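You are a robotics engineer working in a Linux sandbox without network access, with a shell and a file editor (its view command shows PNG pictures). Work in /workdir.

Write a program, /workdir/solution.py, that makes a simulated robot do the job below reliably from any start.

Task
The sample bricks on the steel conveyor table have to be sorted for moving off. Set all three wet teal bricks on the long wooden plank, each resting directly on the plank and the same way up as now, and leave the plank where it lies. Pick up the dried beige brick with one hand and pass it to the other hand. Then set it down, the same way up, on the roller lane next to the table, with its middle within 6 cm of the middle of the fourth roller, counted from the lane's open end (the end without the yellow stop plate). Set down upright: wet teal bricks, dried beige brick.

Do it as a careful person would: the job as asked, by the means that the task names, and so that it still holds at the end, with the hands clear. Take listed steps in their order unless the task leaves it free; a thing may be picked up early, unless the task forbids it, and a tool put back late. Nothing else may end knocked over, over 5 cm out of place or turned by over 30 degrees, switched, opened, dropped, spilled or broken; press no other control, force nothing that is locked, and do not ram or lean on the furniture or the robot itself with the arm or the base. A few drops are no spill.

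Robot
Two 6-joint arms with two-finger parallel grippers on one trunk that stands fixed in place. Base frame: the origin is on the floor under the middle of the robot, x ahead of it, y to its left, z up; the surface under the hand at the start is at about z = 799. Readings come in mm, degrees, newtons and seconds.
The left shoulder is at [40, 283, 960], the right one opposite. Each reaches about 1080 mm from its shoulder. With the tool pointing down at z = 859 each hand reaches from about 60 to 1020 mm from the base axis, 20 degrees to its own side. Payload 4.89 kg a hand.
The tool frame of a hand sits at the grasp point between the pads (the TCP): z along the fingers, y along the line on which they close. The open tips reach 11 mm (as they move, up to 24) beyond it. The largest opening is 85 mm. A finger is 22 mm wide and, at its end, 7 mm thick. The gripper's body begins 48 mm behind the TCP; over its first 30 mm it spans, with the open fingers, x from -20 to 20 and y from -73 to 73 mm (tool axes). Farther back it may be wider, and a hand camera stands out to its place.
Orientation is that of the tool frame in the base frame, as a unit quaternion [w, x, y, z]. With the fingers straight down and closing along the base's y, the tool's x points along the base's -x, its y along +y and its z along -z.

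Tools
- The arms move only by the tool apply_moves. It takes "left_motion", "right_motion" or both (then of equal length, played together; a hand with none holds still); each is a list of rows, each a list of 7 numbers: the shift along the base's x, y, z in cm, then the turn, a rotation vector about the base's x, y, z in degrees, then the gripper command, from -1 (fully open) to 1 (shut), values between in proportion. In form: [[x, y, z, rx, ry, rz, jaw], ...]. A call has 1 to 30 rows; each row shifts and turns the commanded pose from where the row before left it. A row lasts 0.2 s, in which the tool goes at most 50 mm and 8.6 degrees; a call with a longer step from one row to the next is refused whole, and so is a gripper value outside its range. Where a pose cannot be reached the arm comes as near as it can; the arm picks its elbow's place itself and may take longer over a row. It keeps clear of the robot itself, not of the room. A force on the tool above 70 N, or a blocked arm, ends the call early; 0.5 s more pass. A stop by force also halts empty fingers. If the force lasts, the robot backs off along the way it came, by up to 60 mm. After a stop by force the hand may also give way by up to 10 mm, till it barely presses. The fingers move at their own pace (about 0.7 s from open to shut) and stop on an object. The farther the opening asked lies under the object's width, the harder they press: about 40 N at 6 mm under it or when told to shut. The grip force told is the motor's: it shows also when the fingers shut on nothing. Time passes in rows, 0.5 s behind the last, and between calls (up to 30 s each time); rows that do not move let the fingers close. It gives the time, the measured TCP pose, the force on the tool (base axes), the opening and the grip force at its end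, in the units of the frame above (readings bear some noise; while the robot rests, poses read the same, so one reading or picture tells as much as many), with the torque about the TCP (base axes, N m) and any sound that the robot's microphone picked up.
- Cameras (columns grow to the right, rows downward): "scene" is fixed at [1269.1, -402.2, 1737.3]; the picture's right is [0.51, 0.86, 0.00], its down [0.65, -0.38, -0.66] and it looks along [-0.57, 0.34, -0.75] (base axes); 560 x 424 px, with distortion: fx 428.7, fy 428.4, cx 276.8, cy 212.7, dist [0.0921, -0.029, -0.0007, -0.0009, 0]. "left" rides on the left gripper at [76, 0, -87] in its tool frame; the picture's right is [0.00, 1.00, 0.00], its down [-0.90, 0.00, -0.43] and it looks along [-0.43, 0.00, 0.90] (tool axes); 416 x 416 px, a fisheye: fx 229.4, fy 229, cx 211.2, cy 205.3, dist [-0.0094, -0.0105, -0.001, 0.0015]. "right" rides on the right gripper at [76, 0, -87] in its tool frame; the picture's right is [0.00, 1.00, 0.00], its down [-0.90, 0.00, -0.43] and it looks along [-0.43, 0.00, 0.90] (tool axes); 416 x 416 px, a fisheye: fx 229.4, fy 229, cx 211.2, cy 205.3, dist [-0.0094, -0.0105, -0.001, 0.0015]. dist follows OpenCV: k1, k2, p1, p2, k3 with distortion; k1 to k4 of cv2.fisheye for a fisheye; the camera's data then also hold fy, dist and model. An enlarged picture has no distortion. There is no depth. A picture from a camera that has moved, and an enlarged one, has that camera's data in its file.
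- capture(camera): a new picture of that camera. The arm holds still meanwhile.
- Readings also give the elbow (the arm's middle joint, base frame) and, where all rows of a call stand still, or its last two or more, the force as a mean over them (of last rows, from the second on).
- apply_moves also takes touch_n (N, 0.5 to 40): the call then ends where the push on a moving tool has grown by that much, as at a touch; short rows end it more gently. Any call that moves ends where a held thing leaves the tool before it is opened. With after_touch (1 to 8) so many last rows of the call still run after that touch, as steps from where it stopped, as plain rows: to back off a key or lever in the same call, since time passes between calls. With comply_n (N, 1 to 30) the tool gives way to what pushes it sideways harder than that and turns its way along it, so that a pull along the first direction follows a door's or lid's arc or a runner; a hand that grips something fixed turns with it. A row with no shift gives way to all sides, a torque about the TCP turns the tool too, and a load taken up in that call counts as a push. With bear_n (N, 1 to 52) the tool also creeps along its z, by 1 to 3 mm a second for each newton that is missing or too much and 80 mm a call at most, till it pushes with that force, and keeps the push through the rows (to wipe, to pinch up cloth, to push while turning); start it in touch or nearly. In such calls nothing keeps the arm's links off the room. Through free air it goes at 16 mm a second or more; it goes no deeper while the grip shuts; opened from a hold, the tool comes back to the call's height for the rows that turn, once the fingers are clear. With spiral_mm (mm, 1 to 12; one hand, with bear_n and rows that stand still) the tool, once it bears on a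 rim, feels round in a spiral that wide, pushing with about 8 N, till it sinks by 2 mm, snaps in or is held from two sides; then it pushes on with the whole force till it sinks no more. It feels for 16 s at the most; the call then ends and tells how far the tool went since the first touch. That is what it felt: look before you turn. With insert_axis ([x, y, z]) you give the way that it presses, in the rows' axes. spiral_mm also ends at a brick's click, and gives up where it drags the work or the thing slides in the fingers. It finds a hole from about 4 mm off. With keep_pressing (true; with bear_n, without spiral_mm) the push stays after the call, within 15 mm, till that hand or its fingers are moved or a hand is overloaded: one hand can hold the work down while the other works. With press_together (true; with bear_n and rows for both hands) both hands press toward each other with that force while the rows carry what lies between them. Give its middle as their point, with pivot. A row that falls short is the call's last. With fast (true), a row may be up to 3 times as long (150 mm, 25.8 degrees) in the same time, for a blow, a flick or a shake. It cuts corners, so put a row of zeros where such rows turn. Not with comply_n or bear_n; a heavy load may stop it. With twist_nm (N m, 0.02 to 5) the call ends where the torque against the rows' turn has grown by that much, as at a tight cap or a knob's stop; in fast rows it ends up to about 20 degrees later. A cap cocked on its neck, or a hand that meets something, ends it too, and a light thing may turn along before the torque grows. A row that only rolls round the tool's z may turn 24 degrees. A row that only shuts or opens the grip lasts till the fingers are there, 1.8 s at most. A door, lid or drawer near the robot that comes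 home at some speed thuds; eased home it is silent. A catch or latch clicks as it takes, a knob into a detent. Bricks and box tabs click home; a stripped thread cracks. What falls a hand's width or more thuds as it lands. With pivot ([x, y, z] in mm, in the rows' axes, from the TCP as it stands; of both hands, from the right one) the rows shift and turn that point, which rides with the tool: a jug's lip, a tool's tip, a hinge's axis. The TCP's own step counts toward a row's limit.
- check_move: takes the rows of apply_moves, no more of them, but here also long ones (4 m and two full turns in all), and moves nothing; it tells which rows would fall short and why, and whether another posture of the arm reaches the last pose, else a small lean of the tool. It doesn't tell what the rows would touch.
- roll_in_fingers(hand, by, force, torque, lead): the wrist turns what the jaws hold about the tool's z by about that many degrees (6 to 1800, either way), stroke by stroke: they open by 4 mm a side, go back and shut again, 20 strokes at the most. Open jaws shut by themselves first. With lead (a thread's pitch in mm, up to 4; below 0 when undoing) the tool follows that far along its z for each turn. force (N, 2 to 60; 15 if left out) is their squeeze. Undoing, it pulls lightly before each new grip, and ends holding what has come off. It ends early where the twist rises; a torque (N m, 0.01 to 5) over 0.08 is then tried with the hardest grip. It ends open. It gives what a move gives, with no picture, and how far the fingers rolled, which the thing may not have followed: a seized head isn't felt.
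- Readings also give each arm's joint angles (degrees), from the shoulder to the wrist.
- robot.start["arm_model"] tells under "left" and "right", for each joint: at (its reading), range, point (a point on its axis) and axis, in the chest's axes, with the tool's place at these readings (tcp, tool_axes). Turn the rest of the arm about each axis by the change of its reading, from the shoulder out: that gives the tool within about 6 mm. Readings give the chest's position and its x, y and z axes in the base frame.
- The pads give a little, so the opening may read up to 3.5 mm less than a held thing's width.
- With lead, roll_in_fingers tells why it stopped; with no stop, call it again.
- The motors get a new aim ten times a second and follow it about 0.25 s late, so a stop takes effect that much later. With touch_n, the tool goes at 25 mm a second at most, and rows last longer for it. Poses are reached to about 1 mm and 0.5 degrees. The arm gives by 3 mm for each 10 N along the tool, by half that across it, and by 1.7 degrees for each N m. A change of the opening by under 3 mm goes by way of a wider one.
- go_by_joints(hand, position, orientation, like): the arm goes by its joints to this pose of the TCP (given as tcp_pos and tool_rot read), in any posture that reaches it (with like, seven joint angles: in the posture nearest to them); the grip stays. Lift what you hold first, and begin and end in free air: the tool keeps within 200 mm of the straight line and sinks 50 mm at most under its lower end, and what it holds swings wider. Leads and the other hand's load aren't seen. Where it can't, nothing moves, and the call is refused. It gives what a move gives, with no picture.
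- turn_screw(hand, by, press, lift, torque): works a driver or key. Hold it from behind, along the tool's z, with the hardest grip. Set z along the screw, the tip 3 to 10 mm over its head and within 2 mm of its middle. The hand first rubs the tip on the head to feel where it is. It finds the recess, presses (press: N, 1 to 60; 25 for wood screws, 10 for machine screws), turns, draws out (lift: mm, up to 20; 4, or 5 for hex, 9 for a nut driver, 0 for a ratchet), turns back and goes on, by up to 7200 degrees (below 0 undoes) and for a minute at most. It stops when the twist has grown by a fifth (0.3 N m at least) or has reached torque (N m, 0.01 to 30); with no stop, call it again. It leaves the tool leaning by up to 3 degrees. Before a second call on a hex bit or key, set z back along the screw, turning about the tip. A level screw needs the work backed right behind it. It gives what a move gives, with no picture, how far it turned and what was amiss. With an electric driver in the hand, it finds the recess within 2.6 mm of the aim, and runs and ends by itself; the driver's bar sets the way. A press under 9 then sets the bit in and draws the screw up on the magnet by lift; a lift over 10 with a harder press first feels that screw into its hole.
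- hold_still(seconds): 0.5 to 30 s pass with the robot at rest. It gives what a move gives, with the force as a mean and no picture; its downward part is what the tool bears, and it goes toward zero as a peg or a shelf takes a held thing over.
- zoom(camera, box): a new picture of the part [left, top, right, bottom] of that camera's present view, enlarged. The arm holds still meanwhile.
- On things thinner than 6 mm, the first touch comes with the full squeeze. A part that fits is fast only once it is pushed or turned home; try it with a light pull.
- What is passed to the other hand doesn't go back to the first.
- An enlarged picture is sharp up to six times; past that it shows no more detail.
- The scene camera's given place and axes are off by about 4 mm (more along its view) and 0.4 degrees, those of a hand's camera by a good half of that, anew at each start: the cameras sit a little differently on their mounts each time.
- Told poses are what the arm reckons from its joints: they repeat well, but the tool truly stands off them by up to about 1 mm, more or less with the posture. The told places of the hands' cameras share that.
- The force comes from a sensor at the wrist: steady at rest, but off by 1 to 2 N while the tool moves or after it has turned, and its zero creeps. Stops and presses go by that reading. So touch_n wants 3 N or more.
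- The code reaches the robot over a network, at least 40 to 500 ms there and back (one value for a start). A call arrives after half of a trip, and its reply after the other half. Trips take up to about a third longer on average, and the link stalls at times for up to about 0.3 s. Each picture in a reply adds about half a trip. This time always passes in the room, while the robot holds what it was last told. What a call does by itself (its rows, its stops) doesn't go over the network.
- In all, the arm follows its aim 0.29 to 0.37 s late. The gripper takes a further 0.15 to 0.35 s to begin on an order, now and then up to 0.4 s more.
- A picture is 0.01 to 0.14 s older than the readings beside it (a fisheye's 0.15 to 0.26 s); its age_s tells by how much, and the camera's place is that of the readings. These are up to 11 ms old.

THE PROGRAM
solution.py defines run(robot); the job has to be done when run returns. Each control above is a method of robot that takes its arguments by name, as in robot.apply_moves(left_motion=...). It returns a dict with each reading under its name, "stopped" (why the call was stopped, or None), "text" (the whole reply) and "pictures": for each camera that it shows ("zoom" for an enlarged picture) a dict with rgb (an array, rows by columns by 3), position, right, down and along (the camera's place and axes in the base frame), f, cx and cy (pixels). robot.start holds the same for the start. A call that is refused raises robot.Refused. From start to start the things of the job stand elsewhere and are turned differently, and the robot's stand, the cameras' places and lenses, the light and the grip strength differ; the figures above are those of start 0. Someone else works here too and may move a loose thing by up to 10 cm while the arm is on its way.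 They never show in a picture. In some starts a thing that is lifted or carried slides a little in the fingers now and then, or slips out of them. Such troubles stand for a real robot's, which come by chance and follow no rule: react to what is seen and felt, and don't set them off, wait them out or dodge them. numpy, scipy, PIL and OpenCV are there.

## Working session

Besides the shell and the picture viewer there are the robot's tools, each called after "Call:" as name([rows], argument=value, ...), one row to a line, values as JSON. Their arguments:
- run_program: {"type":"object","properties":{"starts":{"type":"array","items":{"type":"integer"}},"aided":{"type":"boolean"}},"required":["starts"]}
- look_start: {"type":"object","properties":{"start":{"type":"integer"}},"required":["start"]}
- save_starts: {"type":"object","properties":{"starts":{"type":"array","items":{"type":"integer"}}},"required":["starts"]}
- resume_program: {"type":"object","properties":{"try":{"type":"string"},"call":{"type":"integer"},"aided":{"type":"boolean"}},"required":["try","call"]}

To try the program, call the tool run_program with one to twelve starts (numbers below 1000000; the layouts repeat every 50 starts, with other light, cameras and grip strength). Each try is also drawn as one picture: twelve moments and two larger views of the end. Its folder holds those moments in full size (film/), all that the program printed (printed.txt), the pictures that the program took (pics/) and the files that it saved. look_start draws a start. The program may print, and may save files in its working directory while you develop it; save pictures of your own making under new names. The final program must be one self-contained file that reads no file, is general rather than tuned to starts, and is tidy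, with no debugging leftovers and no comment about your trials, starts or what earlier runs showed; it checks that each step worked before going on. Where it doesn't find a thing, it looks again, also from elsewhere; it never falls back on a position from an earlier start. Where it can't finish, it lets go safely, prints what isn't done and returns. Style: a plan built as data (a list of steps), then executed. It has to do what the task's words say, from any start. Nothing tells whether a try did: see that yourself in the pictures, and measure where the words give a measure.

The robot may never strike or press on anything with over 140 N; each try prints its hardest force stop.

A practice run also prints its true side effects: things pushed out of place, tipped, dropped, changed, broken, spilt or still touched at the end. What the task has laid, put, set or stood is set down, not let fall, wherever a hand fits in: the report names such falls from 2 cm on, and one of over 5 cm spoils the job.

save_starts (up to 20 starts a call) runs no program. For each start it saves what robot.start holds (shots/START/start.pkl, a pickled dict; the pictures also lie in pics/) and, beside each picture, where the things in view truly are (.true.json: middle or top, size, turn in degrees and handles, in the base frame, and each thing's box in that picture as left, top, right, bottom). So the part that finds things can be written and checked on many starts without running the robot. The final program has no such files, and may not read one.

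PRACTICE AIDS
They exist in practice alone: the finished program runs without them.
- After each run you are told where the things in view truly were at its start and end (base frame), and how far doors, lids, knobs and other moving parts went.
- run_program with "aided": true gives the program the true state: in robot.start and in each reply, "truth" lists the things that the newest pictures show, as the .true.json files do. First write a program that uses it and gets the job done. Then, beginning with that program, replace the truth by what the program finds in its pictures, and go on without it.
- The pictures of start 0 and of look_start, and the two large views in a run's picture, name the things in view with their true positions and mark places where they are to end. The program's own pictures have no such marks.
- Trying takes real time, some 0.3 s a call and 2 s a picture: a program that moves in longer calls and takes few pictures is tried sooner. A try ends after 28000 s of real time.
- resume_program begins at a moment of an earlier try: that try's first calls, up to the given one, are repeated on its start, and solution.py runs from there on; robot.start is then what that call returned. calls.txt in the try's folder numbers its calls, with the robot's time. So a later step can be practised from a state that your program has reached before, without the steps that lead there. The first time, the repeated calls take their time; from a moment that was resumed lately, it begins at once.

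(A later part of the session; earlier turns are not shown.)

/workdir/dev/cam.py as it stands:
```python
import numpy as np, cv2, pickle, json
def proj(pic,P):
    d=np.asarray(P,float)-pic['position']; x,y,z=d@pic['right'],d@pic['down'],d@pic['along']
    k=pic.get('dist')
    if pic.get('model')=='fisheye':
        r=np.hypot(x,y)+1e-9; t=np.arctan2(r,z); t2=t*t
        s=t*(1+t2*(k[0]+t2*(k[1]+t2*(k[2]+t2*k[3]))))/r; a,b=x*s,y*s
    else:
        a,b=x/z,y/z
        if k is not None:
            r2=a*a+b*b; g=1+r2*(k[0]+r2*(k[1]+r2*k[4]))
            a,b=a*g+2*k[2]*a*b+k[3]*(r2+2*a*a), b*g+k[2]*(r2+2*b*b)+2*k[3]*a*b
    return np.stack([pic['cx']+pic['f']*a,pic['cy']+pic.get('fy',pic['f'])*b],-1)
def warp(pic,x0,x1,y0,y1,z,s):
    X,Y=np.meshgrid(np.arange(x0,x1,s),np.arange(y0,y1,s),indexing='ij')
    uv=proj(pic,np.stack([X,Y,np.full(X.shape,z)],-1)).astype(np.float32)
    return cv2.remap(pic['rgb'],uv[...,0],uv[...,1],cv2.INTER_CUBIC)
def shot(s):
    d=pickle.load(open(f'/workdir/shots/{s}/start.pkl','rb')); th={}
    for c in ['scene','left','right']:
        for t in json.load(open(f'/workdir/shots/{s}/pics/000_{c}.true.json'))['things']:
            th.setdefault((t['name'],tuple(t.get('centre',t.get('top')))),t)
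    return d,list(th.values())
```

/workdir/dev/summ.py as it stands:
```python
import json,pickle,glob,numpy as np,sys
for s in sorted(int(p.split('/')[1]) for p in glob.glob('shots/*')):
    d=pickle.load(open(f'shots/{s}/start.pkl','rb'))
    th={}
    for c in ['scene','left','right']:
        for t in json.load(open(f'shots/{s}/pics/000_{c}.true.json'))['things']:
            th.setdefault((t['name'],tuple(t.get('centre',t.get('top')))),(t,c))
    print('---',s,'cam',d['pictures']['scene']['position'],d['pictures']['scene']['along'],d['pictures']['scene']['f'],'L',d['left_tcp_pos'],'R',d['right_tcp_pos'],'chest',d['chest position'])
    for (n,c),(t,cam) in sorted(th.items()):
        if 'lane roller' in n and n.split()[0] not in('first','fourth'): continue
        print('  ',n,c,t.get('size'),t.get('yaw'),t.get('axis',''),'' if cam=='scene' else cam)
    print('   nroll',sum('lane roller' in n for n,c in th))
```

```bash
cd /workdir; cat dev/aided.py
```

```text
import pickle
import numpy as np
from scipy.spatial.transform import Rotation
np.set_printoptions(precision=1,suppress=True,linewidth=200)
TABLE=800.0
WET=np.array([254.,76.,120.]); DRY=np.array([239.,71.,113.]); PLANK=np.array([740.,160.,22.])
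SIDE={'left':1,'right':-1}
def turn(pose): return Rotation.from_euler('ZXY',np.asarray(pose,float)[...,3:],degrees=True)
FLIP=Rotation.from_euler('y',180,degrees=True)
def wrap(a,half=180): return (a+half)%(2*half)-half
def spare_reach(hand,pose):
    pose=np.asarray(pose,float); axes=(turn(pose)*FLIP).as_matrix(); z=axes[...,2]
    w=pose[...,:3]-242*z-[60,420*SIDE[hand],960]
    az=np.arctan2(w[...,1],w[...,0])+SIDE[hand]*np.arcsin(134/np.maximum(np.hypot(w[...,0],w[...,1]),135))
    n=np.stack([-np.sin(az),np.cos(az),0*az],-1); a=np.cross(z,n); s=np.linalg.norm(a,axis=-1)
    w=w-100*a/s[...,None]; w=w-n*(w*n).sum(-1)[...,None]; d=np.linalg.norm(w,axis=-1)
    ok=(s>0.35)&(np.abs(pose[...,3]-np.degrees(az))<160)&(np.abs(pose[...,3])<172)&(d>250)
    return np.where(ok,817-d,-1000.)
def gap(a,sa,b,sb):
    d=a[...,:2]-b[...,:2]; ta,tb=np.radians(a[...,2]),np.radians(b[...,2]); c,s=np.abs(np.cos(ta-tb)),np.abs(np.sin(ta-tb)); out=[]
    for t,own,oth in((ta,sa,sb),(tb,sb,sa)):
        out+=[np.abs(d[...,0]*np.cos(t)+d[...,1]*np.sin(t))-(own[0]+oth[0]*c+oth[1]*s)/2,
              np.abs(d[...,1]*np.cos(t)-d[...,0]*np.sin(t))-(own[1]+oth[0]*s+oth[1]*c)/2]
    return np.maximum.reduce(np.broadcast_arrays(*out))
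def unit(deg): return np.array([np.cos(np.radians(deg)),np.sin(np.radians(deg))])
from scipy.sparse import coo_matrix
from scipy.sparse.csgraph import dijkstra
class Routes:
    STEP=np.array([14.,14.,6.]); WEIGHT=np.array([1.,1.,1.6])
    def __init__(s,start,size,obstacles,low,high):
        s.start,s.size,s.obstacles=start,size,obstacles
        lo=np.floor((np.minimum(np.r_[low,start[2]-132],start)-start)/s.STEP).astype(int); hi=np.ceil((np.maximum(np.r_[high,start[2]+132],start)-start)/s.STEP).astype(int)
        s.lo=lo; s.grid=start+np.stack(np.meshgrid(*[np.arange(a,b+1) for a,b in zip(lo,hi)],indexing='ij'),-1)*s.STEP
        room=s.room(s.grid); s.shape=room.shape; idx=np.arange(room.size).reshape(s.shape)
        toll=np.where(room>=0,1+2*np.clip(1-room/20,0,1),np.inf); E=[]
        for d in((1,0,0),(0,1,0),(1,1,0),(1,-1,0),(0,0,1),(1,0,1),(1,0,-1),(0,1,1),(0,1,-1)):
            A=tuple(slice(max(0,-k),n-max(0,k)) for k,n in zip(d,s.shape)); B=tuple(slice(max(0,k),n-max(0,-k)) for k,n in zip(d,s.shape))
            w=(toll[A]+toll[B])/2*np.linalg.norm(d*s.STEP*s.WEIGHT); ok=np.isfinite(w); E.append((w[ok],idx[A][ok],idx[B][ok]))
        w,i,j=map(np.concatenate,zip(*E))
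        s.cost,s.before=dijkstra(coo_matrix((w,(i,j)),shape=(room.size,)*2).tocsr(),False,idx[tuple(-lo)],True)
    def room(s,p):
        away=np.linalg.norm(p[...,:2]-s.start[:2],axis=-1); r=np.full(away.shape,99.)
        for o,sz in s.obstacles: r=np.minimum(r,gap(p,s.size,o,sz)-np.minimum(22,gap(s.start,s.size,o,sz)-2+0.08*away))
        return r
    def node(s,g):
        return np.ravel_multi_index(np.round((g-s.start)/s.STEP).astype(int)-s.lo,s.shape,mode='clip')
    def length(s,g): return s.cost[s.node(g)]
    def to(s,g):
        n=s.node(g); pts=[g]
        while n>=0: pts.append(s.grid.reshape(-1,3)[n]); n=s.before[n]
        pts=np.array(pts[::-1]); room=s.room(pts); keep=[0]
        while keep[-1]<len(pts)-1:
            i=keep[-1]
            keep.append(next(k for k in range(len(pts)-1,i,-1) if k==i+1 or s.room(np.linspace(pts[i],pts[k],40)).min()>=min(room[i:k+1].min(),15)-1))
        return pts[keep]
def grip_pose(pose,size,lean,off=0.):
    depth=22-0.15*abs(lean); p=np.array(pose,float)
    p[:3]+=turn(p).apply([-off,0,size[2]/2-depth]); p[5]-=lean; return p
def slots(plank,fixed,n):
    out=[]
    for rank,th in enumerate((35,45,60,90)):
        s_,c_=np.sin(np.radians(th)),np.cos(np.radians(th)); across=(WET[0]*s_+WET[1]*c_)/2; along=(WET[0]*c_+WET[1]*s_)/2
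        pitch=(WET[1]+42)/s_; shift=max(0,across-PLANK[1]/2-22)
        a=unit(plank[2]); nrm=unit(plank[2]+90); nrm=nrm*np.sign(nrm[0])
        for sg in(1,-1):
            lim=PLANK[0]/2-along-8; ss=np.arange(-lim,lim,10.); free=[]
            for s in ss:
                g=np.array([*(plank[:2]+s*a-shift*nrm),wrap(plank[2]+sg*th,90)])
                if any(gap(g,WET,o,sz)<30 for o,sz in fixed): continue
                r=max(spare_reach('left',grip_pose([g[0],g[1],TABLE+105,g[2],0,0],WET,l)) for l in(0,12,24))
                if r>20: free.append((s,g))
            for s,g in free:
                room,last=0,-1e9
                for s2,_ in free:
                    if abs(s2-s)>=pitch and s2-last>=pitch: room+=1; last=s2
                if room>=n-1: out.append((rank*250.,g))
    return out
def carries(hand,brick,size,goals,obstacles,xmin):
    goals=[(c,g) for c,g in goals if all(gap(g,size,o,s)>=28 for o,s in obstacles)]
    if not goals: return []
    G=np.array([g for c,g in goals]+[brick]); R=Routes(brick,size,obstacles,[xmin,G[:,1].min()-80],[G[:,0].max(),G[:,1].max()+80]); out=[]
    for c,g in goals:
        for dy in(wrap(g[2]-brick[2]),wrap(g[2]-brick[2]+180)):
            if abs(dy)>130: continue
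            e=np.r_[g[:2],brick[2]+dy]; l=R.length(e); high=not np.isfinite(l)
            out.append((c+(5000+np.linalg.norm(e-brick) if high else l),e,high))
    out.sort(key=lambda o:o[0]); res=[]
    for c,e,high in out:
        if any(np.abs(e-r[1][-1]).max()<45 and abs(e[2]-r[1][-1][2])<30 for r in res): continue
        route=np.array([brick,e]) if high else R.to(e); mid=(brick[2]+e[2])/2; opts=[]
        for y in(wrap(mid),wrap(mid+180)):
            r=route+[0,0,y-mid]
            for lean in(0,12,-12,24,-24):
                if spare_reach(hand,[grip_pose([*p[:2],TABLE+z,p[2],0,0],size,lean) for p in r for z in(60,230 if high else 105)]).min()>18: opts.append((3*abs(lean)+0.5*abs(y),r,lean)); break
        if opts:
            x,r,lean=min(opts,key=lambda o:o[0]); res.append((c+x,r,lean,high))
        if len(res)==4: break
    return res
def plan_carry(*a): return min(carries(*a),key=lambda p:p[0],default=None)
def plan_load(todo,plank,fixed,xmin,high_ok=False):
    if not todo: return []
    goals=slots(plank,fixed,len(todo))
    opts=[(p,i) for i,w in enumerate(todo) for p in carries('left',w,WET,goals,fixed+[(o,WET) for o in todo if o is not w],xmin) if high_ok or not p[3]]
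    for p,i in sorted(opts,key=lambda o:o[0][0]):
        rest=plan_load(todo[:i]+todo[i+1:],plank,fixed+[(p[1][-1],WET)],xmin,high_ok)
        if rest is not None: return [p]+rest
class Job:
    def __init__(s,robot):
        s.r=robot; s.now=dict(robot.start); s.jaw={'left':-1.,'right':-1.}; s.log=[]; s.truth=robot.start['truth']
    def note(s,rep): s.now.update(rep); return rep
    def pose(s,h):
        w,x,y,z=s.now[h+'_tool_rot']; return np.r_[s.now[h+'_tcp_pos'],(Rotation.from_quat([x,y,z,w])*FLIP.inv()).as_euler('ZXY',degrees=True)]
    def show(s,tag,h):
        l=s.now; M=turn(s.pose(h)).inv().apply(l[h+'_moment'])
        print(f"{l['time_s']:.0f}",tag,h[0],s.pose(h),'F',l[h+'_wrist_force'],'My %.2f'%M[1],'w',l[h+'_grip_width'],'g',l[h+'_grasp_force'],(l['stopped'] or '')[:90])
    def move(s,paths,speed=40.,**k):
        P={h:np.array([s.pose(h),*p],float) for h,p in paths.items()}
        seg=np.max([np.maximum(np.linalg.norm(np.diff(p[:,:3],axis=0),axis=1),5.5*np.linalg.norm(np.diff(p[:,3:],axis=0),axis=1)) for p in P.values()],0)+1e-6
        at=np.r_[0,np.cumsum(seg)]; n=int(np.ceil(at[-1]/speed))+(0 if k else 2)
        v=np.ones(n) if k else np.minimum(1,np.minimum(np.arange(1,n+1),np.arange(n,0,-1))/3.); t=np.r_[0,np.cumsum(v)]/v.sum()*at[-1]
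        rows={}
        for h,p in P.items():
            q=np.stack([np.interp(t,at,c) for c in p.T],1); R=turn(q)
            rows[h]=np.c_[np.diff(q[:,:3],axis=0)/10,(R[1:]*R[:-1].inv()).as_rotvec(degrees=True),np.full(n,s.jaw[h])].tolist()
        for i in range(0,n,30):
            s.note(s.r.apply_moves(**{h+'_motion':r[i:i+30] for h,r in rows.items()},**k))
            if s.now['stopped']: print('STOP',s.now['stopped']); return False
        return True
    def grip(s,h,v): s.jaw[h]=v; s.note(s.r.apply_moves(**{h+'_motion':[[0,0,0,0,0,0,v]]*2}))
    def look(s,cam,tag):
        rep=s.r.capture(camera=cam); s.log.append(dict(tag=tag,cam=cam,pic=rep['pictures'][cam],truth=rep['truth'],pose={h:s.pose(h) for h in SIDE},t=s.now['time_s'],width={h:s.now[h+'_grip_width'] for h in SIDE})); return rep['truth']
    def state(s,tag,cams=('scene',)):
        tr=[]
        for c in cams: tr+=[t for t in s.look(c,tag) if t not in tr]
        f=lambda n,o=0:[np.array([*t['centre'][:2],t['yaw']+o]) for t in tr if t['name']==n]
        print('   ',tag,[(t['name'][:3],t['centre'],t['yaw'],t['tilt']) for t in tr if 'brick' in t['name'] or 'plank' in t['name']])
        return f('wet brick'),f('dried brick'),f('wooden plank',90),tr
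    def pick(s,h,b,size,lean,off=0.):
        for tries in range(3):
            g=grip_pose([b[0],b[1],TABLE+size[2]/2,b[2],0,0],size,lean,off)
            hi=np.r_[b[:2],1040,b[2],0,0]; cur=s.pose(h); cur[2]=max(cur[2],1040)
            s.move({h:[cur,hi]}); tr=s.look(h,'above'); s.move({h:[g+[0,0,48,0,0,0]]}); tr=s.look(h,'close')
            t=min([t for t in tr if t.get('size',[0])[0]==size[0]],key=lambda t:np.linalg.norm(t['centre'][:2]-b[:2]))
            if np.linalg.norm(t['centre'][:2]-b[:2])>2.5 or abs(wrap(t['yaw']-b[2],90))>1.5:
                print('MOVED',b,t); s.move({h:[hi]}); return False
            break
        if not s.move({h:[g]},speed=5,touch_n=7): s.show('blocked',h); s.move({h:[hi]}); return False
        s.grip(h,1); s.show('gripped',h); return True
    def put(s,h,z):
        p=s.pose(h); p[2]=z-25; s.move({h:[p]},speed=5,touch_n=12); s.show('touch',h); s.grip(h,-1)
        p=s.pose(h); s.move({h:[p+[0,0,60,0,0,0],p+[0,0,110,0,0,0]]})
    def carry(s,h,plan,size,top):
        _,route,lean,high=plan; print('carry',route.tolist(),lean,high)
        if not s.pick(h,route[0],size,lean): return False
        z=TABLE+size[2]/2+(165 if high else 42); way=[grip_pose([p[0],p[1],z,p[2],0,0],size,lean) for p in route]
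        ok=s.move({h:way[:1]},speed=12); s.show('lifted',h); s.tell(h,size)
        ok=ok and s.move({h:way[1:]},speed=25); s.show('carried',h); s.tell(h,size)
        if not ok: s.grip(h,-1); s.move({h:[s.pose(h)+[0,0,100,0,0,0]]}); return False
        s.put(h,way[-1][2]-z+top+size[2]/2); return True
    def tell(s,h,size):
        tr=s.look(h,'held'); p=s.pose(h)
        t=min([t for t in tr if t.get('size',[0])[0]==size[0]],key=lambda t:np.linalg.norm(t['centre']-p[:3]),default=None)
        if t: print('    in hand',turn([0,0,0,p[3],0,0]).inv().apply(t['centre']-p[:3]),'tilt',t['tilt'],t['foot_top_z'])
def tilted(xy,yaw,tilt,low):
    z=low+DRY[0]/2*abs(np.sin(np.radians(tilt)))+DRY[2]/2*np.cos(np.radians(tilt)); return np.array([xy[0],xy[1],z,yaw,0,tilt])
def other(p): return np.array([*p[:3],p[3]+180,0,-p[5]])
def run(robot):
    j=Job(robot)
    try: work(j)
    finally: pickle.dump(j.log,open('log.pkl','wb'))
def work(j):
    up=[j.pose(h)+[0,0,60,0,0,0] for h in SIDE]
    j.move({'left':[up[0],[640,150,1270,20,0,0]],'right':[up[1],[600,-350,1200,0,0,0]]}); j.look('left','survey'); tr=j.look('right','survey')
    r4=[t for t in tr if t['name']=='fourth lane roller'][0]['centre']; lane=(np.array([r4[0]+70,r4[1],0]),np.array([540,360]))
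    j.move({'left':[[640,600,1270,-20,0,0]],'right':[[330,-450,1200,0,0,0]]})
    wet,dry,plank,tr=j.state('survey',('left','scene')); 
    w0=np.mean(wet,0); xmin=min(w[0] for w in wet+dry)-30
    for it in range(6):
        if it: 
            j.move({'left':[[640,300,1270,0,0,0]]}); wet,dry,plank,tr=j.state('state',('left','scene'))
        plank=plank[0]; on=[abs(t['centre'][2]-882)<3 and t['tilt']<2 for t in tr if t['name']=='wet brick']
        todo=[w for w,o in zip(wet,on) if not o]
        if not todo: break
        fixed=[(w,WET) for w,o in zip(wet,on) if o]+[(dry[0],DRY)]
        j.carry('left',(plan_load(todo,plank,fixed+[lane],xmin) or plan_load(todo,plank,fixed+[lane],xmin,True))[0],WET,TABLE+22)
    spot=np.array([min(w0[0],plank[0]-250),r4[1]+430,-90.])
    for it in range(3):
        if j.carry('left',plan_carry('left',dry[0],DRY,[(0,spot)],[(w,WET) for w in wet]+[lane],xmin),DRY,TABLE): break
        j.move({'left':[[640,300,1270,0,0,0]]}); wet,dry,plank,tr=j.state('state',('left','scene'))
    wet,dry,plank,tr=j.state('staged',('left',)); b=np.array([*dry[0][:2],-90+wrap(dry[0][2]+90,90)])
    if not j.pick('left',b,DRY,28,28): return
    e=unit(b[2]); way=[]
    for t in np.linspace(0,30,7)[1:]:
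        r=np.radians(t); xy=b[:2]+e*(DRY[0]/2*(1-np.cos(r))+DRY[2]/2*np.sin(r)); way.append(grip_pose(tilted(xy,b[2],t,TABLE+t/10),DRY,28,28))
    B=tilted(xy,b[2],30,TABLE+30); way.append(grip_pose(B,DRY,28,28))
    ok=j.move({'left':way},speed=12); j.show('tilted','left'); j.tell('left',DRY)
    if not ok: return
    G=grip_pose(other(B),DRY,28,10); back=turn(other(B)).apply([-0.3,0,1])
    print('reach',spare_reach('right',G))
    j.move({'right':[G+[0,-120,130,0,0,28],G+[*(back*55),0,0,0]]}); j.look('right','take'); j.look('scene','take')
    ok=j.move({'right':[G]},speed=5,touch_n=6); j.show('in','right'); j.show('in','left')
    if not ok: return
    j.grip('right',1); j.show('both','right'); j.show('both','left')
    L,R=j.pose('left'),j.pose('right'); mid=(L[:3]+R[:3])/2; ax=turn(B).apply([0,1,0]); wl,wr=[],[]
    for t in np.linspace(0,-40,9)[1:]:
        Q=Rotation.from_rotvec(ax*t,degrees=True)
        wl.append(np.r_[mid+Q.apply(L[:3]-mid),L[3:5],L[5]+t]); wr.append(np.r_[mid+Q.apply(R[:3]-mid),R[3:5],R[5]-t])
    j.move({'left':wl,'right':wr},speed=15); j.show('rocked','right'); j.show('rocked','left'); j.tell('right',DRY); j.look('scene','both')
    j.grip('left',-1); j.show('alone','right'); j.show('alone','left')
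    L=j.pose('left'); z=(turn(L)*FLIP).apply([0,0,1]); j.move({'left':[L+[*(-60*z),0,0,0],[450,450,1200,0,0,0]]}); j.show('alone','right'); j.tell('right',DRY)
    xy=j.pose('right')[:2]
    way=[grip_pose(tilted(xy,b[2]+180,10,TABLE+48),DRY,28,10),grip_pose(tilted([r4[0],r4[1]+330],0,10,TABLE+48),DRY,28,10),grip_pose(tilted(r4,0,10,TABLE+48),DRY,28,10)]
    ok=j.move({'right':way},speed=25); j.show('over lane','right'); j.tell('right',DRY)
    if not ok: return
    j.move({'right':[grip_pose(tilted(r4,0,t,TABLE+6),DRY,28,10) for t in(10,5,0)]},speed=10); j.show('level','right')
    j.put('right',j.pose('right')[2]-6)
    j.move({'right':[[600,-350,1200,0,0,0]]}); j.state('end',('right','scene'))
```

```bash
cd /workdir; sed -n '/^def work/,$p' solution.py; python3 dev/summ.py 2>&1 | head -70
```

```text
def work(j):
    h='left'; j.move({h:[[560,500,1100,0,0,0]]}); j.note(j.r.capture(camera=h))
    t=[t for t in j.now['truth'] if 'dried' in t['name']][0]; c=t['centre']; g=np.array([c[0],c[1],913-22,wrap(t['yaw'],90),0,0])
    j.move({h:[g+[0,0,55,0,0,0]]}); j.move({h:[g]},speed=5,touch_n=7); j.grip(h,1); rep(j,'dry grip')
    j.move({h:[g+[0,0,14,0,0,0]]},speed=3); rep(j,'dry lift'); j.move({h:[g+[0,0,30,0,0,0]]},speed=4); rep(j,'dry lift2')
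    j.note(j.r.hold_still(seconds=5)); rep(j,'dry hold'); j.move({h:[g+[-30,100,30,0,0,0]]},speed=12); rep(j,'dry moved')
    j.move({h:[g+[-30,100,-10,0,0,0]]},speed=4,touch_n=12); j.grip(h,-1); j.move({h:[j.pose(h)+[0,0,90,0,0,0]]})
    g=np.array([535,-10,920-26,0,0,0.]); j.move({h:[g+[0,0,100,0,0,0]]}); j.note(j.r.capture(camera=h))
    for phi in (20,):
        t=near(j,g); c=np.array(t['centre']); g[:2]=c[:2]
        j.move({h:[g+[0,0,55,0,0,0]]}); j.move({h:[g]},speed=5,touch_n=7); j.grip(h,1); piv=np.array([c[0],c[1]-38,800])
        way=[np.r_[piv+Rotation.from_euler('x',a,degrees=True).apply(g[:3]-piv)+[0,0,a/4],0,a,0] for a in np.linspace(0,phi,5)]
        j.move({h:way[1:]},speed=6); rep(j,'rolled')
        for i in range(3): j.move({h:[j.pose(h)+[0,0,6,0,0,0]]},speed=3); rep(j,'roll lift')
        j.move({h:way[::-1]},speed=8); j.grip(h,-1); j.move({h:[g+[0,0,70,0,0,0]]}); rep(j,'after')
    d=85; B=np.array([535-127.,350]); G=lambda B,y,t:grip_pose(barrow(B,y,t,WET),WET,0,-d); g=G(B,0,0)
    j.move({h:[g+[0,0,100,0,0,0]]}); j.note(j.r.capture(camera=h)); j.move({h:[g+[0,0,50,0,0,0]]}); j.move({h:[g]},speed=5,touch_n=7); j.grip(h,1)
    j.move({h:[G(B,0,t)+[0,0,min(t,7),0,0,0] for t in(3,6,12)]},speed=8); rep(j,'tilt12')
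    j.move({h:[G(B,y,12) for y in(4,8,12)]},speed=15); rep(j,'pivot12'); j.move({h:[G(B,y,12) for y in(8,4,0)]},speed=15); rep(j,'pivot0')
    j.move({h:[G(B+[80,0],0,12)]},speed=15); rep(j,'pull'); j.move({h:[G(B+[40,0],0,12)]},speed=15); rep(j,'push')
    j.move({h:[G(B+[40,0],0,t) for t in(18,24)]},speed=15); rep(j,'tilt24')
    B=np.array([715-63.,350]); j.move({h:[G(B,0,24)]},speed=15); rep(j,'pull')
    t0=np.degrees(np.arctan2(22,63)); j.move({h:[G(B,0,t0)]},speed=8); rep(j,'edge'); o=np.hypot(22,63); way=[]
    for t in np.linspace(t0,0,5)[1:]:
        r=np.radians(t); way.append(grip_pose(barrow([715-o*np.cos(r),350],0,t,WET,822-o*np.sin(r)),WET,0,-d))
    j.move({h:way},speed=8); rep(j,'flat'); j.grip(h,-1); j.move({h:[j.pose(h)+[0,0,80,0,0,0]]}); rep(j,'done')
--- 0 cam [1269.1 -402.2 1737.3] [-0.5662  0.3357 -0.7528] 428.7 L [516.4, 217.7, 1143.2] R [561.6, -331.3, 1092.8] chest [0.1, -0.1, 959.9]
   dried brick (528.0, 605.0, 856.0) [239.0, 71.0, 113.0] 77.0  
   first lane roller (425.0, -380.0, 780.0) None None [0.0, 1.0, 0.0] 
   fourth lane roller (557.0, -380.0, 780.0) None None [0.0, 1.0, 0.0] 
   roller lane (520.0, -380.0, 800.0) [300.0, 200.0] -90.0  
   wet brick (537.0, 87.0, 860.0) [254.0, 76.0, 120.0] -27.0  
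   wet brick (581.0, 338.0, 860.0) [254.0, 76.0, 120.0] -167.0  
   wet brick (630.0, -90.0, 860.0) [254.0, 76.0, 120.0] -177.0  
   wooden plank (889.0, 250.0, 811.0) [160.0, 740.0, 22.0] 0.0  
   nroll 10
--- 1 cam [1264.9 -102.7 1820.7] [-0.5466  0.148  -0.8242] 444.0 L [529.3, 183.8, 1111.6] R [501.9, -250.3, 1148.2] chest [-0.2, 0.1, 960.1]
   dried brick (598.0, 611.0, 856.0) [239.0, 71.0, 113.0] 117.0  
   first lane roller (475.0, -330.0, 780.0) None None [0.0, 1.0, 0.0] 
   fourth lane roller (607.0, -330.0, 780.0) None None [0.0, 1.0, 0.0] 
   roller lane (570.0, -330.0, 800.0) [300.0, 200.0] -90.0  
   wet brick (535.0, -10.0, 860.0) [254.0, 76.0, 120.0] 0.0  
   wet brick (535.0, 350.0, 860.0) [254.0, 76.0, 120.0] 0.0  
   wet brick (549.0, 188.0, 860.0) [254.0, 76.0, 120.0] -20.0  
   wooden plank (795.0, 300.0, 811.0) [160.0, 740.0, 22.0] 0.0  
   nroll 7
--- 2 cam [1248.6 -636.5 2054. ] [-0.4346  0.4313 -0.7906] 555.6 L [523.5, 201.3, 1071.7] R [513.8, -224.3, 1107.6] chest [0.0, 0.0, 959.9]
   dried brick (624.0, 696.0, 856.0) [239.0, 71.0, 113.0] -104.0  
   first lane roller (475.0, -330.0, 780.0) None None [0.0, 1.0, 0.0] 
   fourth lane roller (607.0, -330.0, 780.0) None None [0.0, 1.0, 0.0] 
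   roller lane (570.0, -330.0, 800.0) [300.0, 200.0] -90.0  
   wet brick (587.0, 424.0, 860.0) [254.0, 76.0, 120.0] 0.0  
   wet brick (589.0, 255.0, 860.0) [254.0, 76.0, 120.0] -16.0  
   wet brick (672.0, -43.0, 860.0) [254.0, 76.0, 120.0] 19.0  
   wooden plank (830.0, 425.0, 811.0) [160.0, 740.0, 22.0] 0.0  
   nroll 8
--- 3 cam [1196.7 -468.2 1773.4] [-0.4793  0.3978 -0.7823] 431.9 L [519.9, 210.0, 1080.2] R [527.6, -189.1, 1103.5] chest [-0.1, -0.0, 960.0]
   dried brick (648.0, 738.0, 856.0) [239.0, 71.0, 113.0] 113.0  
   first lane roller (525.0, -330.0, 780.0) None None [0.0, 1.0, 0.0] 
   fourth lane roller (657.0, -330.0, 780.0) None None [0.0, 1.0, 0.0] 
   roller lane (620.0, -330.0, 800.0) [300.0, 200.0] -90.0  
   wet brick (631.0, 475.0, 860.0) [254.0, 76.0, 120.0] 29.0  
   wet brick (683.0, 216.0, 860.0) [254.0, 76.0, 120.0] 79.0  
   wet brick (696.0, -64.0, 860.0) [254.0, 76.0, 120.0] -10.0  
   wooden plank (903.0, 379.0, 811.0) [160.0, 740.0, 22.0] 180.0  
   nroll 7
--- 4 cam [1511.   227.2 1754.9] [-0.7288 -0.0468 -0.6832] 396.2 L [580.8, 248.2, 1055.2] R [537.0, -161.0, 1143.1] chest [0.0, 0.1, 960.0]
   dried brick (550.0, 763.0, 856.0) [239.0, 71.0, 113.0] 161.0  
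   first lane roller (475.0, -380.0, 780.0) None None [0.0, 1.0, 0.0] 
   fourth lane roller (607.0, -380.0, 780.0) None None [0.0, 1.0, 0.0] 
   roller lane (570.0, -380.0, 800.0) [300.0, 200.0] -90.0  
   wet brick (553.0, -41.0, 860.0) [254.0, 76.0, 120.0] 110.0  
   wet brick (570.0, 308.0, 860.0) [254.0, 76.0, 120.0] 0.0  
   wet brick (574.0, 579.0, 860.0) [254.0, 76.0, 120.0] -180.0  
   wooden plank (830.0, 438.0, 811.0) [160.0, 740.0, 22.0] 0.0  
   nroll 5
--- 5 cam [1296.4 -144.9 1901.3] [-0.4795  0.1645 -0.862 ] 416.3 L [663.1, 326.8, 1094.3] R [586.1, -222.6, 1111.4] chest [0.0, -0.1, 960.0]
   dried brick (678.0, 717.0, 856.0) [239.0, 71.0, 113.0] 124.0  
   first lane roller (525.0, -330.0, 780.0) None None [0.0, 1.0, 0.0] 
   fourth lane roller (657.0, -330.0, 780.0) None None [0.0, 1.0, 0.0] 
   roller lane (620.0, -330.0, 800.0) [300.0, 200.0] -90.0  
   wet brick (611.0, 358.0, 860.0) [254.0, 76.0, 120.0] -23.0  
   wet brick (634.0, 122.0, 860.0) [254.0, 76.0, 120.0] 168.0  
   wet brick (730.0, -70.0, 860.0) [254.0, 76.0, 120.0] -6.0  
   wooden plank (955.0, 300.0, 811.0) [160.0, 740.0, 22.0] 0.0  
   nroll 8
--- 6 cam [1270.  -336.5 1833.9] [-0.5436  0.3084 -0.7807] 384.4 L [601.7, 349.9, 1071.2] R [532.2, -176.7, 1061.8] chest [-0.0, 0.1, 960.1]
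   dried brick (637.0, 899.0, 856.0) [239.0, 71.0, 113.0] 101.0  
   first lane roller (475.0, -330.0, 780.0) None None [0.0, 1.0, 0.0] 
   fourth lane roller (607.0, -330.0, 780.0) None None [0.0, 1.0, 0.0] 
   roller lane (570.0, -330.0, 800.0) [300.0, 200.0] -90.0  
   wet brick (565.0, 268.0, 860.0) [254.0, 76.0, 120.0] 176.0  
   wet brick (572.0, 107.0, 860.0) [254.0, 76.0, 120.0] -160.0  
   wet brick (577.0, 571.0, 860.0) [254.0, 76.0, 120.0] -24.0  
   wooden plank (820.0, 493.0, 811.0) [160.0, 740.0, 22.0] 180.0  
   nroll 9
```

```bash
cd /workdir; cat dev/plantest.py; python3 - <<'E'
import sys; sys.path.insert(0,'dev')
from cam import *
for s in range(30):
    d,th=shot(s)
    f=lambda n:[(*map(int,t['centre'][:2]),int((t.get('yaw',0)+90)%180-90)) for t in th if t['name']==n]
    print(s,'W',sorted(f('wet brick'),key=lambda a:a[1]),'D',f('dried brick'),'P',f('wooden plank'),'R',f('fourth lane roller'))
print(set(t['name'] for s in range(30) for t in shot(s)[1]))
E
cat runs/009_start1/printed.txt | cut -c1-220
```

```text
import sys,time; sys.path.insert(0,'dev')
from aided import *; from cam import shot
for s in range(30):
    d,tr=shot(s); t0=time.time()
    f=lambda n,o=0:[np.array([*t['centre'][:2],t['yaw']+o]) for t in tr if t['name']==n]
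    todo,dry,plank=f('wet brick'),f('dried brick'),f('wooden plank',90)[0]; r4=[t for t in tr if t['name']=='fourth lane roller'][0]['centre']; lane=(np.array([r4[0]+70,r4[1],0]),np.array([540,360]))
    w0=np.mean(todo,0); fixed=[(dry[0],DRY),lane]; xmin=min(w[0] for w in todo+dry)-30
    P=plan_load(todo,plank,fixed,xmin) or plan_load(todo,plank,fixed,xmin,True)
    out=[f"{p[1][-1].round().astype(int)} n{len(p[1])} l{p[2]}{' HIGH' if p[3] else ''}" for p in P]
    spot=np.array([min(w0[0],plank[0]-250),r4[1]+430,-90.]); p=plan_carry('left',dry[0],DRY,[(0,spot)],[(p[1][-1],WET) for p in P]+[lane],xmin)
    print(s,out,'dry',p and (len(p[1]),p[2],p[3]),'%.1fs'%(time.time()-t0))
0 W [(630, -90, 3), (537, 87, -27), (581, 338, 13)] D [(528, 605, 77)] P [(889, 250, 0)] R [(557, -380, 0)]
1 W [(535, -10, 0), (549, 188, -20), (535, 350, 0)] D [(598, 611, -63)] P [(795, 300, 0)] R [(607, -330, 0)]
2 W [(672, -43, 19), (589, 255, -16), (587, 424, 0)] D [(624, 696, 76)] P [(830, 425, 0)] R [(607, -330, 0)]
3 W [(696, -64, -10), (683, 216, 79), (631, 475, 29)] D [(648, 738, -67)] P [(903, 379, 0)] R [(657, -330, 0)]
4 W [(553, -41, -70), (570, 308, 0), (574, 579, 0)] D [(550, 763, -19)] P [(830, 438, 0)] R [(607, -380, 0)]
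5 W [(730, -70, -6), (634, 122, -12), (611, 358, -23)] D [(678, 717, -56)] P [(955, 300, 0)] R [(657, -330, 0)]
6 W [(572, 107, 20), (565, 268, -4), (577, 571, -24)] D [(637, 899, -79)] P [(820, 493, 0)] R [(607, -330, 0)]
7 W [(621, -67, 14), (655, 131, -20), (614, 381, 34)] D [(658, 643, -25)] P [(880, 353, 0)] R [(657, -380, 0)]
8 W [(576, 74, 55), (570, 287, 0), (547, 475, -48)] D [(691, 755, -90)] P [(817, 242, 1)] R [(607, -380, 0)]
9 W [(728, -10, 0), (693, 92, -3), (721, 218, 2)] D [(763, 596, -21)] P [(988, 300, 0)] R [(657, -330, 0)]
10 W [(523, 5, 5), (539, 183, -14), (535, 445, -38)] D [(545, 727, 12)] P [(785, 314, 1)] R [(557, -330, 0)]
11 W [(615, -1, -46), (663, 170, 0), (641, 384, -15)] D [(580, 721, -5)] P [(937, 374, 1)] R [(607, -330, 0)]
12 W [(613, 13, -61), (588, 240, 1), (548, 416, 24)] D [(614, 579, 0)] P [(830, 397, 0)] R [(607, -330, 0)]
13 W [(604, 24, -5), (620, 131, 0), (641, 312, 31)] D [(596, 528, -33)] P [(880, 261, 0)] R [(657, -330, 0)]
14 W [(578, 143, -89), (559, 364, -3), (551, 561, 38)] D [(525, 835, -18)] P [(795, 380, 2)] R [(557, -330, 0)]
15 W [(642, -59, 6), (621, 109, -22), (593, 281, 5)] D [(715, 561, -85)] P [(880, 268, 0)] R [(657, -330, 0)]
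16 W [(553, -98, 12), (502, 78, -26), (570, 359, 0)] D [(533, 560, 13)] P [(836, 336, 3)] R [(557, -380, 0)]
17 W [(520, -93, 0), (508, 33, -5), (515, 287, -13)] D [(566, 599, -76)] P [(780, 217, 0)] R [(557, -330, 0)]
18 W [(594, 200, -9), (548, 373, 16), (563, 588, -1)] D [(639, 883, -80)] P [(830, 480, 0)] R [(607, -330, 0)]
19 W [(570, 37, 0), (601, 214, 51), (553, 464, -24)] D [(588, 632, -2)] P [(830, 347, 0)] R [(607, -330, 0)]
20 W [(585, -9, -72), (547, 305, -16), (571, 460, 14)] D [(547, 710, 27)] P [(823, 307, -2)] R [(607, -330, 0)]
21 W [(551, 12, 47), (570, 228, 0), (602, 373, 11)] D [(605, 600, 19)] P [(830, 358, 0)] R [(607, -380, 0)]
22 W [(580, 8, 50), (570, 295, 0), (611, 516, -88)] D [(601, 823, -57)] P [(800, 387, -2)] R [(607, -330, 0)]
23 W [(736, 55, -14), (700, 281, 4), (738, 524, -5)] D [(729, 786, 74)] P [(965, 350, 0)] R [(657, -280, 0)]
24 W [(596, -60, 16), (584, 81, 7), (554, 323, -32)] D [(570, 637, -3)] P [(830, 226, 0)] R [(607, -330, 0)]
25 W [(509, -72, -3), (498, 69, 22), (642, 369, -87)] D [(491, 494, 61)] P [(780, 181, 0)] R [(557, -380, 0)]
26 W [(646, -37, -23), (605, 154, 23), (627, 492, -50)] D [(682, 673, -3)] P [(920, 250, 0)] R [(607, -380, 0)]
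27 W [(594, -133, 12), (606, 47, 31), (570, 254, 0)] D [(614, 450, 58)] P [(830, 204, 0)] R [(607, -380, 0)]
28 W [(531, -82, -8), (549, 98, -3), (505, 218, -6)] D [(507, 448, 59)] P [(780, 170, 0)] R [(557, -380, 0)]
29 W [(579, -44, -75), (517, 174, -17), (504, 474, 26)] D [(586, 721, -68)] P [(794, 342, -3)] R [(557, -380, 0)]
{'wooden plank', 'roller lane', 'third lane roller', 'fourth lane roller', 'eleventh lane roller', 'ninth lane roller', 'dried brick', 'fifth lane roller', 'rubber mallet', 'wet brick', 'first lane roller', 'tenth lane roller', 'second lane roller', 'eighth lane roller', 'sixth lane roller', 'spanner', 'seventh lane roller'}
dry grip [597.9 610.8 891.2 -62.9  -0.2   0. ] F [-2.4, -1.2, 2.4] M [-0.22, 0.28, 0.13] w 71.5 g 19.8 | [598.0, 611.0, 856.0] 117.0 0 800.0 inhand [ -0.1   0.3 -35.2] [[795.0, 300.0, 811.0]]
dry lift [598.1 611.3 894.7 -62.9  -0.2   0.3] F [0.1, 0.3, -32.1] M [-0.03, 0.03, 0.01] w 71.2 g 19.5 | [598.0, 612.0, 860.0] 117.0 0 802.0 inhand [ -0.5   0.3 -34.7] [[795.0, 300.0, 811.0]]
dry lift2 [598.5 610.8 931.1 -62.9   0.3   0. ] F [0.2, 1.4, -31.9] M [-0.18, 0.04, -0.01] w 71.2 g 19.5 | [599.0, 611.0, 895.0] 117.0 0 839.0 inhand [  0.1   0.4 -36.1] [[795.0, 300.0, 811.0]]
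dry hold [598.5 610.8 931.1 -62.9   0.3   0. ] F [-0.5, 1.7, -31.6] M [-0.2, -0.05, 0.0] w 71.2 g 19.5 | [599.0, 611.0, 895.0] 117.0 0 839.0 inhand [  0.1   0.4 -36.1] [[795.0, 300.0, 811.0]]
dry moved [567.7 711.  921.5 -62.9   0.2  -0. ] F [-0.9, -0.6, -30.7] M [0.13, -0.14, 0.02] w 71.2 g 19.8 | [568.0, 711.0, 886.0] 117.0 0 829.0 inhand [  0.1   0.2 -35.5] [[795.0, 300.0, 811.0]]
STOP stopped in row 11 (left hand): the force on the tool changed by as much as was asked; the commanded pose now lies on the row's line, as far along as the tool got
rolled [534.9 -43.  901.2  -0.   19.5   0.2] F [0.9, 6.0, -8.4] M [-0.51, 0.04, -0.03] w 76.0 g 19.5 | [535.0, -32.0, 869.0] 0.0 19 800.0 inhand [  0.2  -0.4 -34. ] [[795.0, 300.0, 811.0]]
roll lift [534.8 -42.8 901.2  -0.   19.5   0.2] F [4.9, 2.5, -22.7] M [-0.66, -0.16, -0.06] w 76.0 g 19.7 | [535.0, -32.0, 869.0] 0.0 19 800.0 inhand [  0.3  -0.5 -34. ] [[795.0, 300.0, 811.0]]
roll lift [534.4 -43.1 907.2  -0.   19.1   0.2] F [0.0, 1.1, -34.9] M [-0.68, 0.11, 0.0] w 76.0 g 19.6 | [534.0, -30.0, 869.0] 0.0 18 800.0 inhand [ -0.2  -0.1 -40.4] [[795.0, 300.0, 811.0]]
roll lift [535.6 -43.2 915.    0.1  19.1  -0. ] F [0.5, 2.4, -31.2] M [-0.74, -0.03, 0.03] w 76.0 g 19.9 | [535.0, -28.0, 869.0] 0.0 18 800.0 inhand [ -0.6  -0.7 -48.4] [[795.0, 300.0, 811.0]]
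after [532.6 -12.7 965.9  -0.2   1.6   0.5] F [0.1, 0.7, -0.9] M [-0.1, 0.02, 0.0] w 85.2 g 0.1 | [535.0, -5.0, 860.0] 0.0 0 800.0 inhand [   3.2    4.7 -106.1] [[795.0, 300.0, 811.0]]
tilt12 [592.8 351.  943.4   0.4   0.1 -11.7] F [-3.0, -0.7, -26.4] M [-0.03, 0.07, 0.16] w 76.0 g 19.7 | [518.0, 351.0, 887.0] 0.0 13 800.0 inhand [-84.7   0.4 -40.1] [[795.0, 300.0, 811.0]]
pivot12 [593.4 388.6 944.3  11.8   0.  -12.2] F [1.3, -0.5, -22.1] M [-0.22, 0.1, 0.05] w 76.0 g 19.9 | [520.0, 374.0, 887.0] 12.0 13 800.0 inhand [-85.3   0.7 -40.1] [[795.0, 300.0, 811.0]]
pivot0 [595.2 350.2 939.5   0.1   0.1 -12.2] F [1.0, -0.9, -23.5] M [-0.09, 0.03, 0.16] w 76.0 g 19.4 | [519.0, 350.0, 883.0] 0.0 11 800.0 inhand [-86.4  -0.1 -39.2] [[795.0, 300.0, 811.0]]
pull [674.3 349.7 938.6  -0.2   0.  -11.6] F [-4.0, -1.6, -25.5] M [0.13, 0.03, 0.02] w 76.0 g 20.2 | [598.0, 350.0, 882.0] 0.0 10 800.0 inhand [-86.1  -0.  -40.1] [[795.0, 300.0, 811.0]]
push [638.3 350.3 942.5  -0.1   0.1 -12.5] F [7.4, -0.5, -18.2] M [-0.19, 0.31, -0.02] w 76.0 g 19.6 | [563.0, 351.0, 884.0] 0.0 11 800.0 inhand [-86.2   0.4 -40.8] [[795.0, 300.0, 811.0]]
tilt24 [601.1 351.  976.2  -0.   -0.2 -24.2] F [8.6, 2.6, -15.9] M [0.15, 0.03, -0.28] w 76.0 g 19.8 | [539.0, 351.0, 904.0] 0.0 22 800.0 inhand [-86.3   0.2 -40.3] [[795.0, 300.0, 811.0]]
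pull [802.8 349.1 972.7   0.2  -0.2 -23.2] F [-4.0, -2.0, -26.4] M [0.09, 0.2, 0.07] w 76.0 g 19.6 | [738.0, 349.0, 901.0] 0.0 21 800.0 inhand [-87.8   0.3 -40.4] [[795.0, 300.0, 811.0]]
edge [819.4 349.  962.5  -0.    0.  -19.5] F [-7.4, -1.8, -24.7] M [0.07, 0.31, 0.0] w 76.0 g 19.9 | [750.0, 349.0, 895.0] 0.0 17 800.0 inhand [-87.9   0.  -40.5] [[795.0, 300.0, 811.0]]
flat [860.7 349.6 927.3   0.1   0.2  -0.8] F [-10.8, 0.2, -14.2] M [-0.25, -0.05, 0.26] w 76.0 g 20.4 | [774.0, 350.0, 882.0] 0.0 0 822.0 inhand [-87.3   0.4 -44.1] [[795.0, 300.0, 811.0]]
done [ 861.3  350.6 1002.    -0.     0.    -0.5] F [0.1, -0.1, -0.6] M [0.02, 0.02, -0.02] w 85.2 g 0.0 | [778.0, 350.0, 882.0] 0.0 0 822.0 inhand [ -84.3   -0.6 -119.3] [[795.0, 300.0, 811.0]]
```

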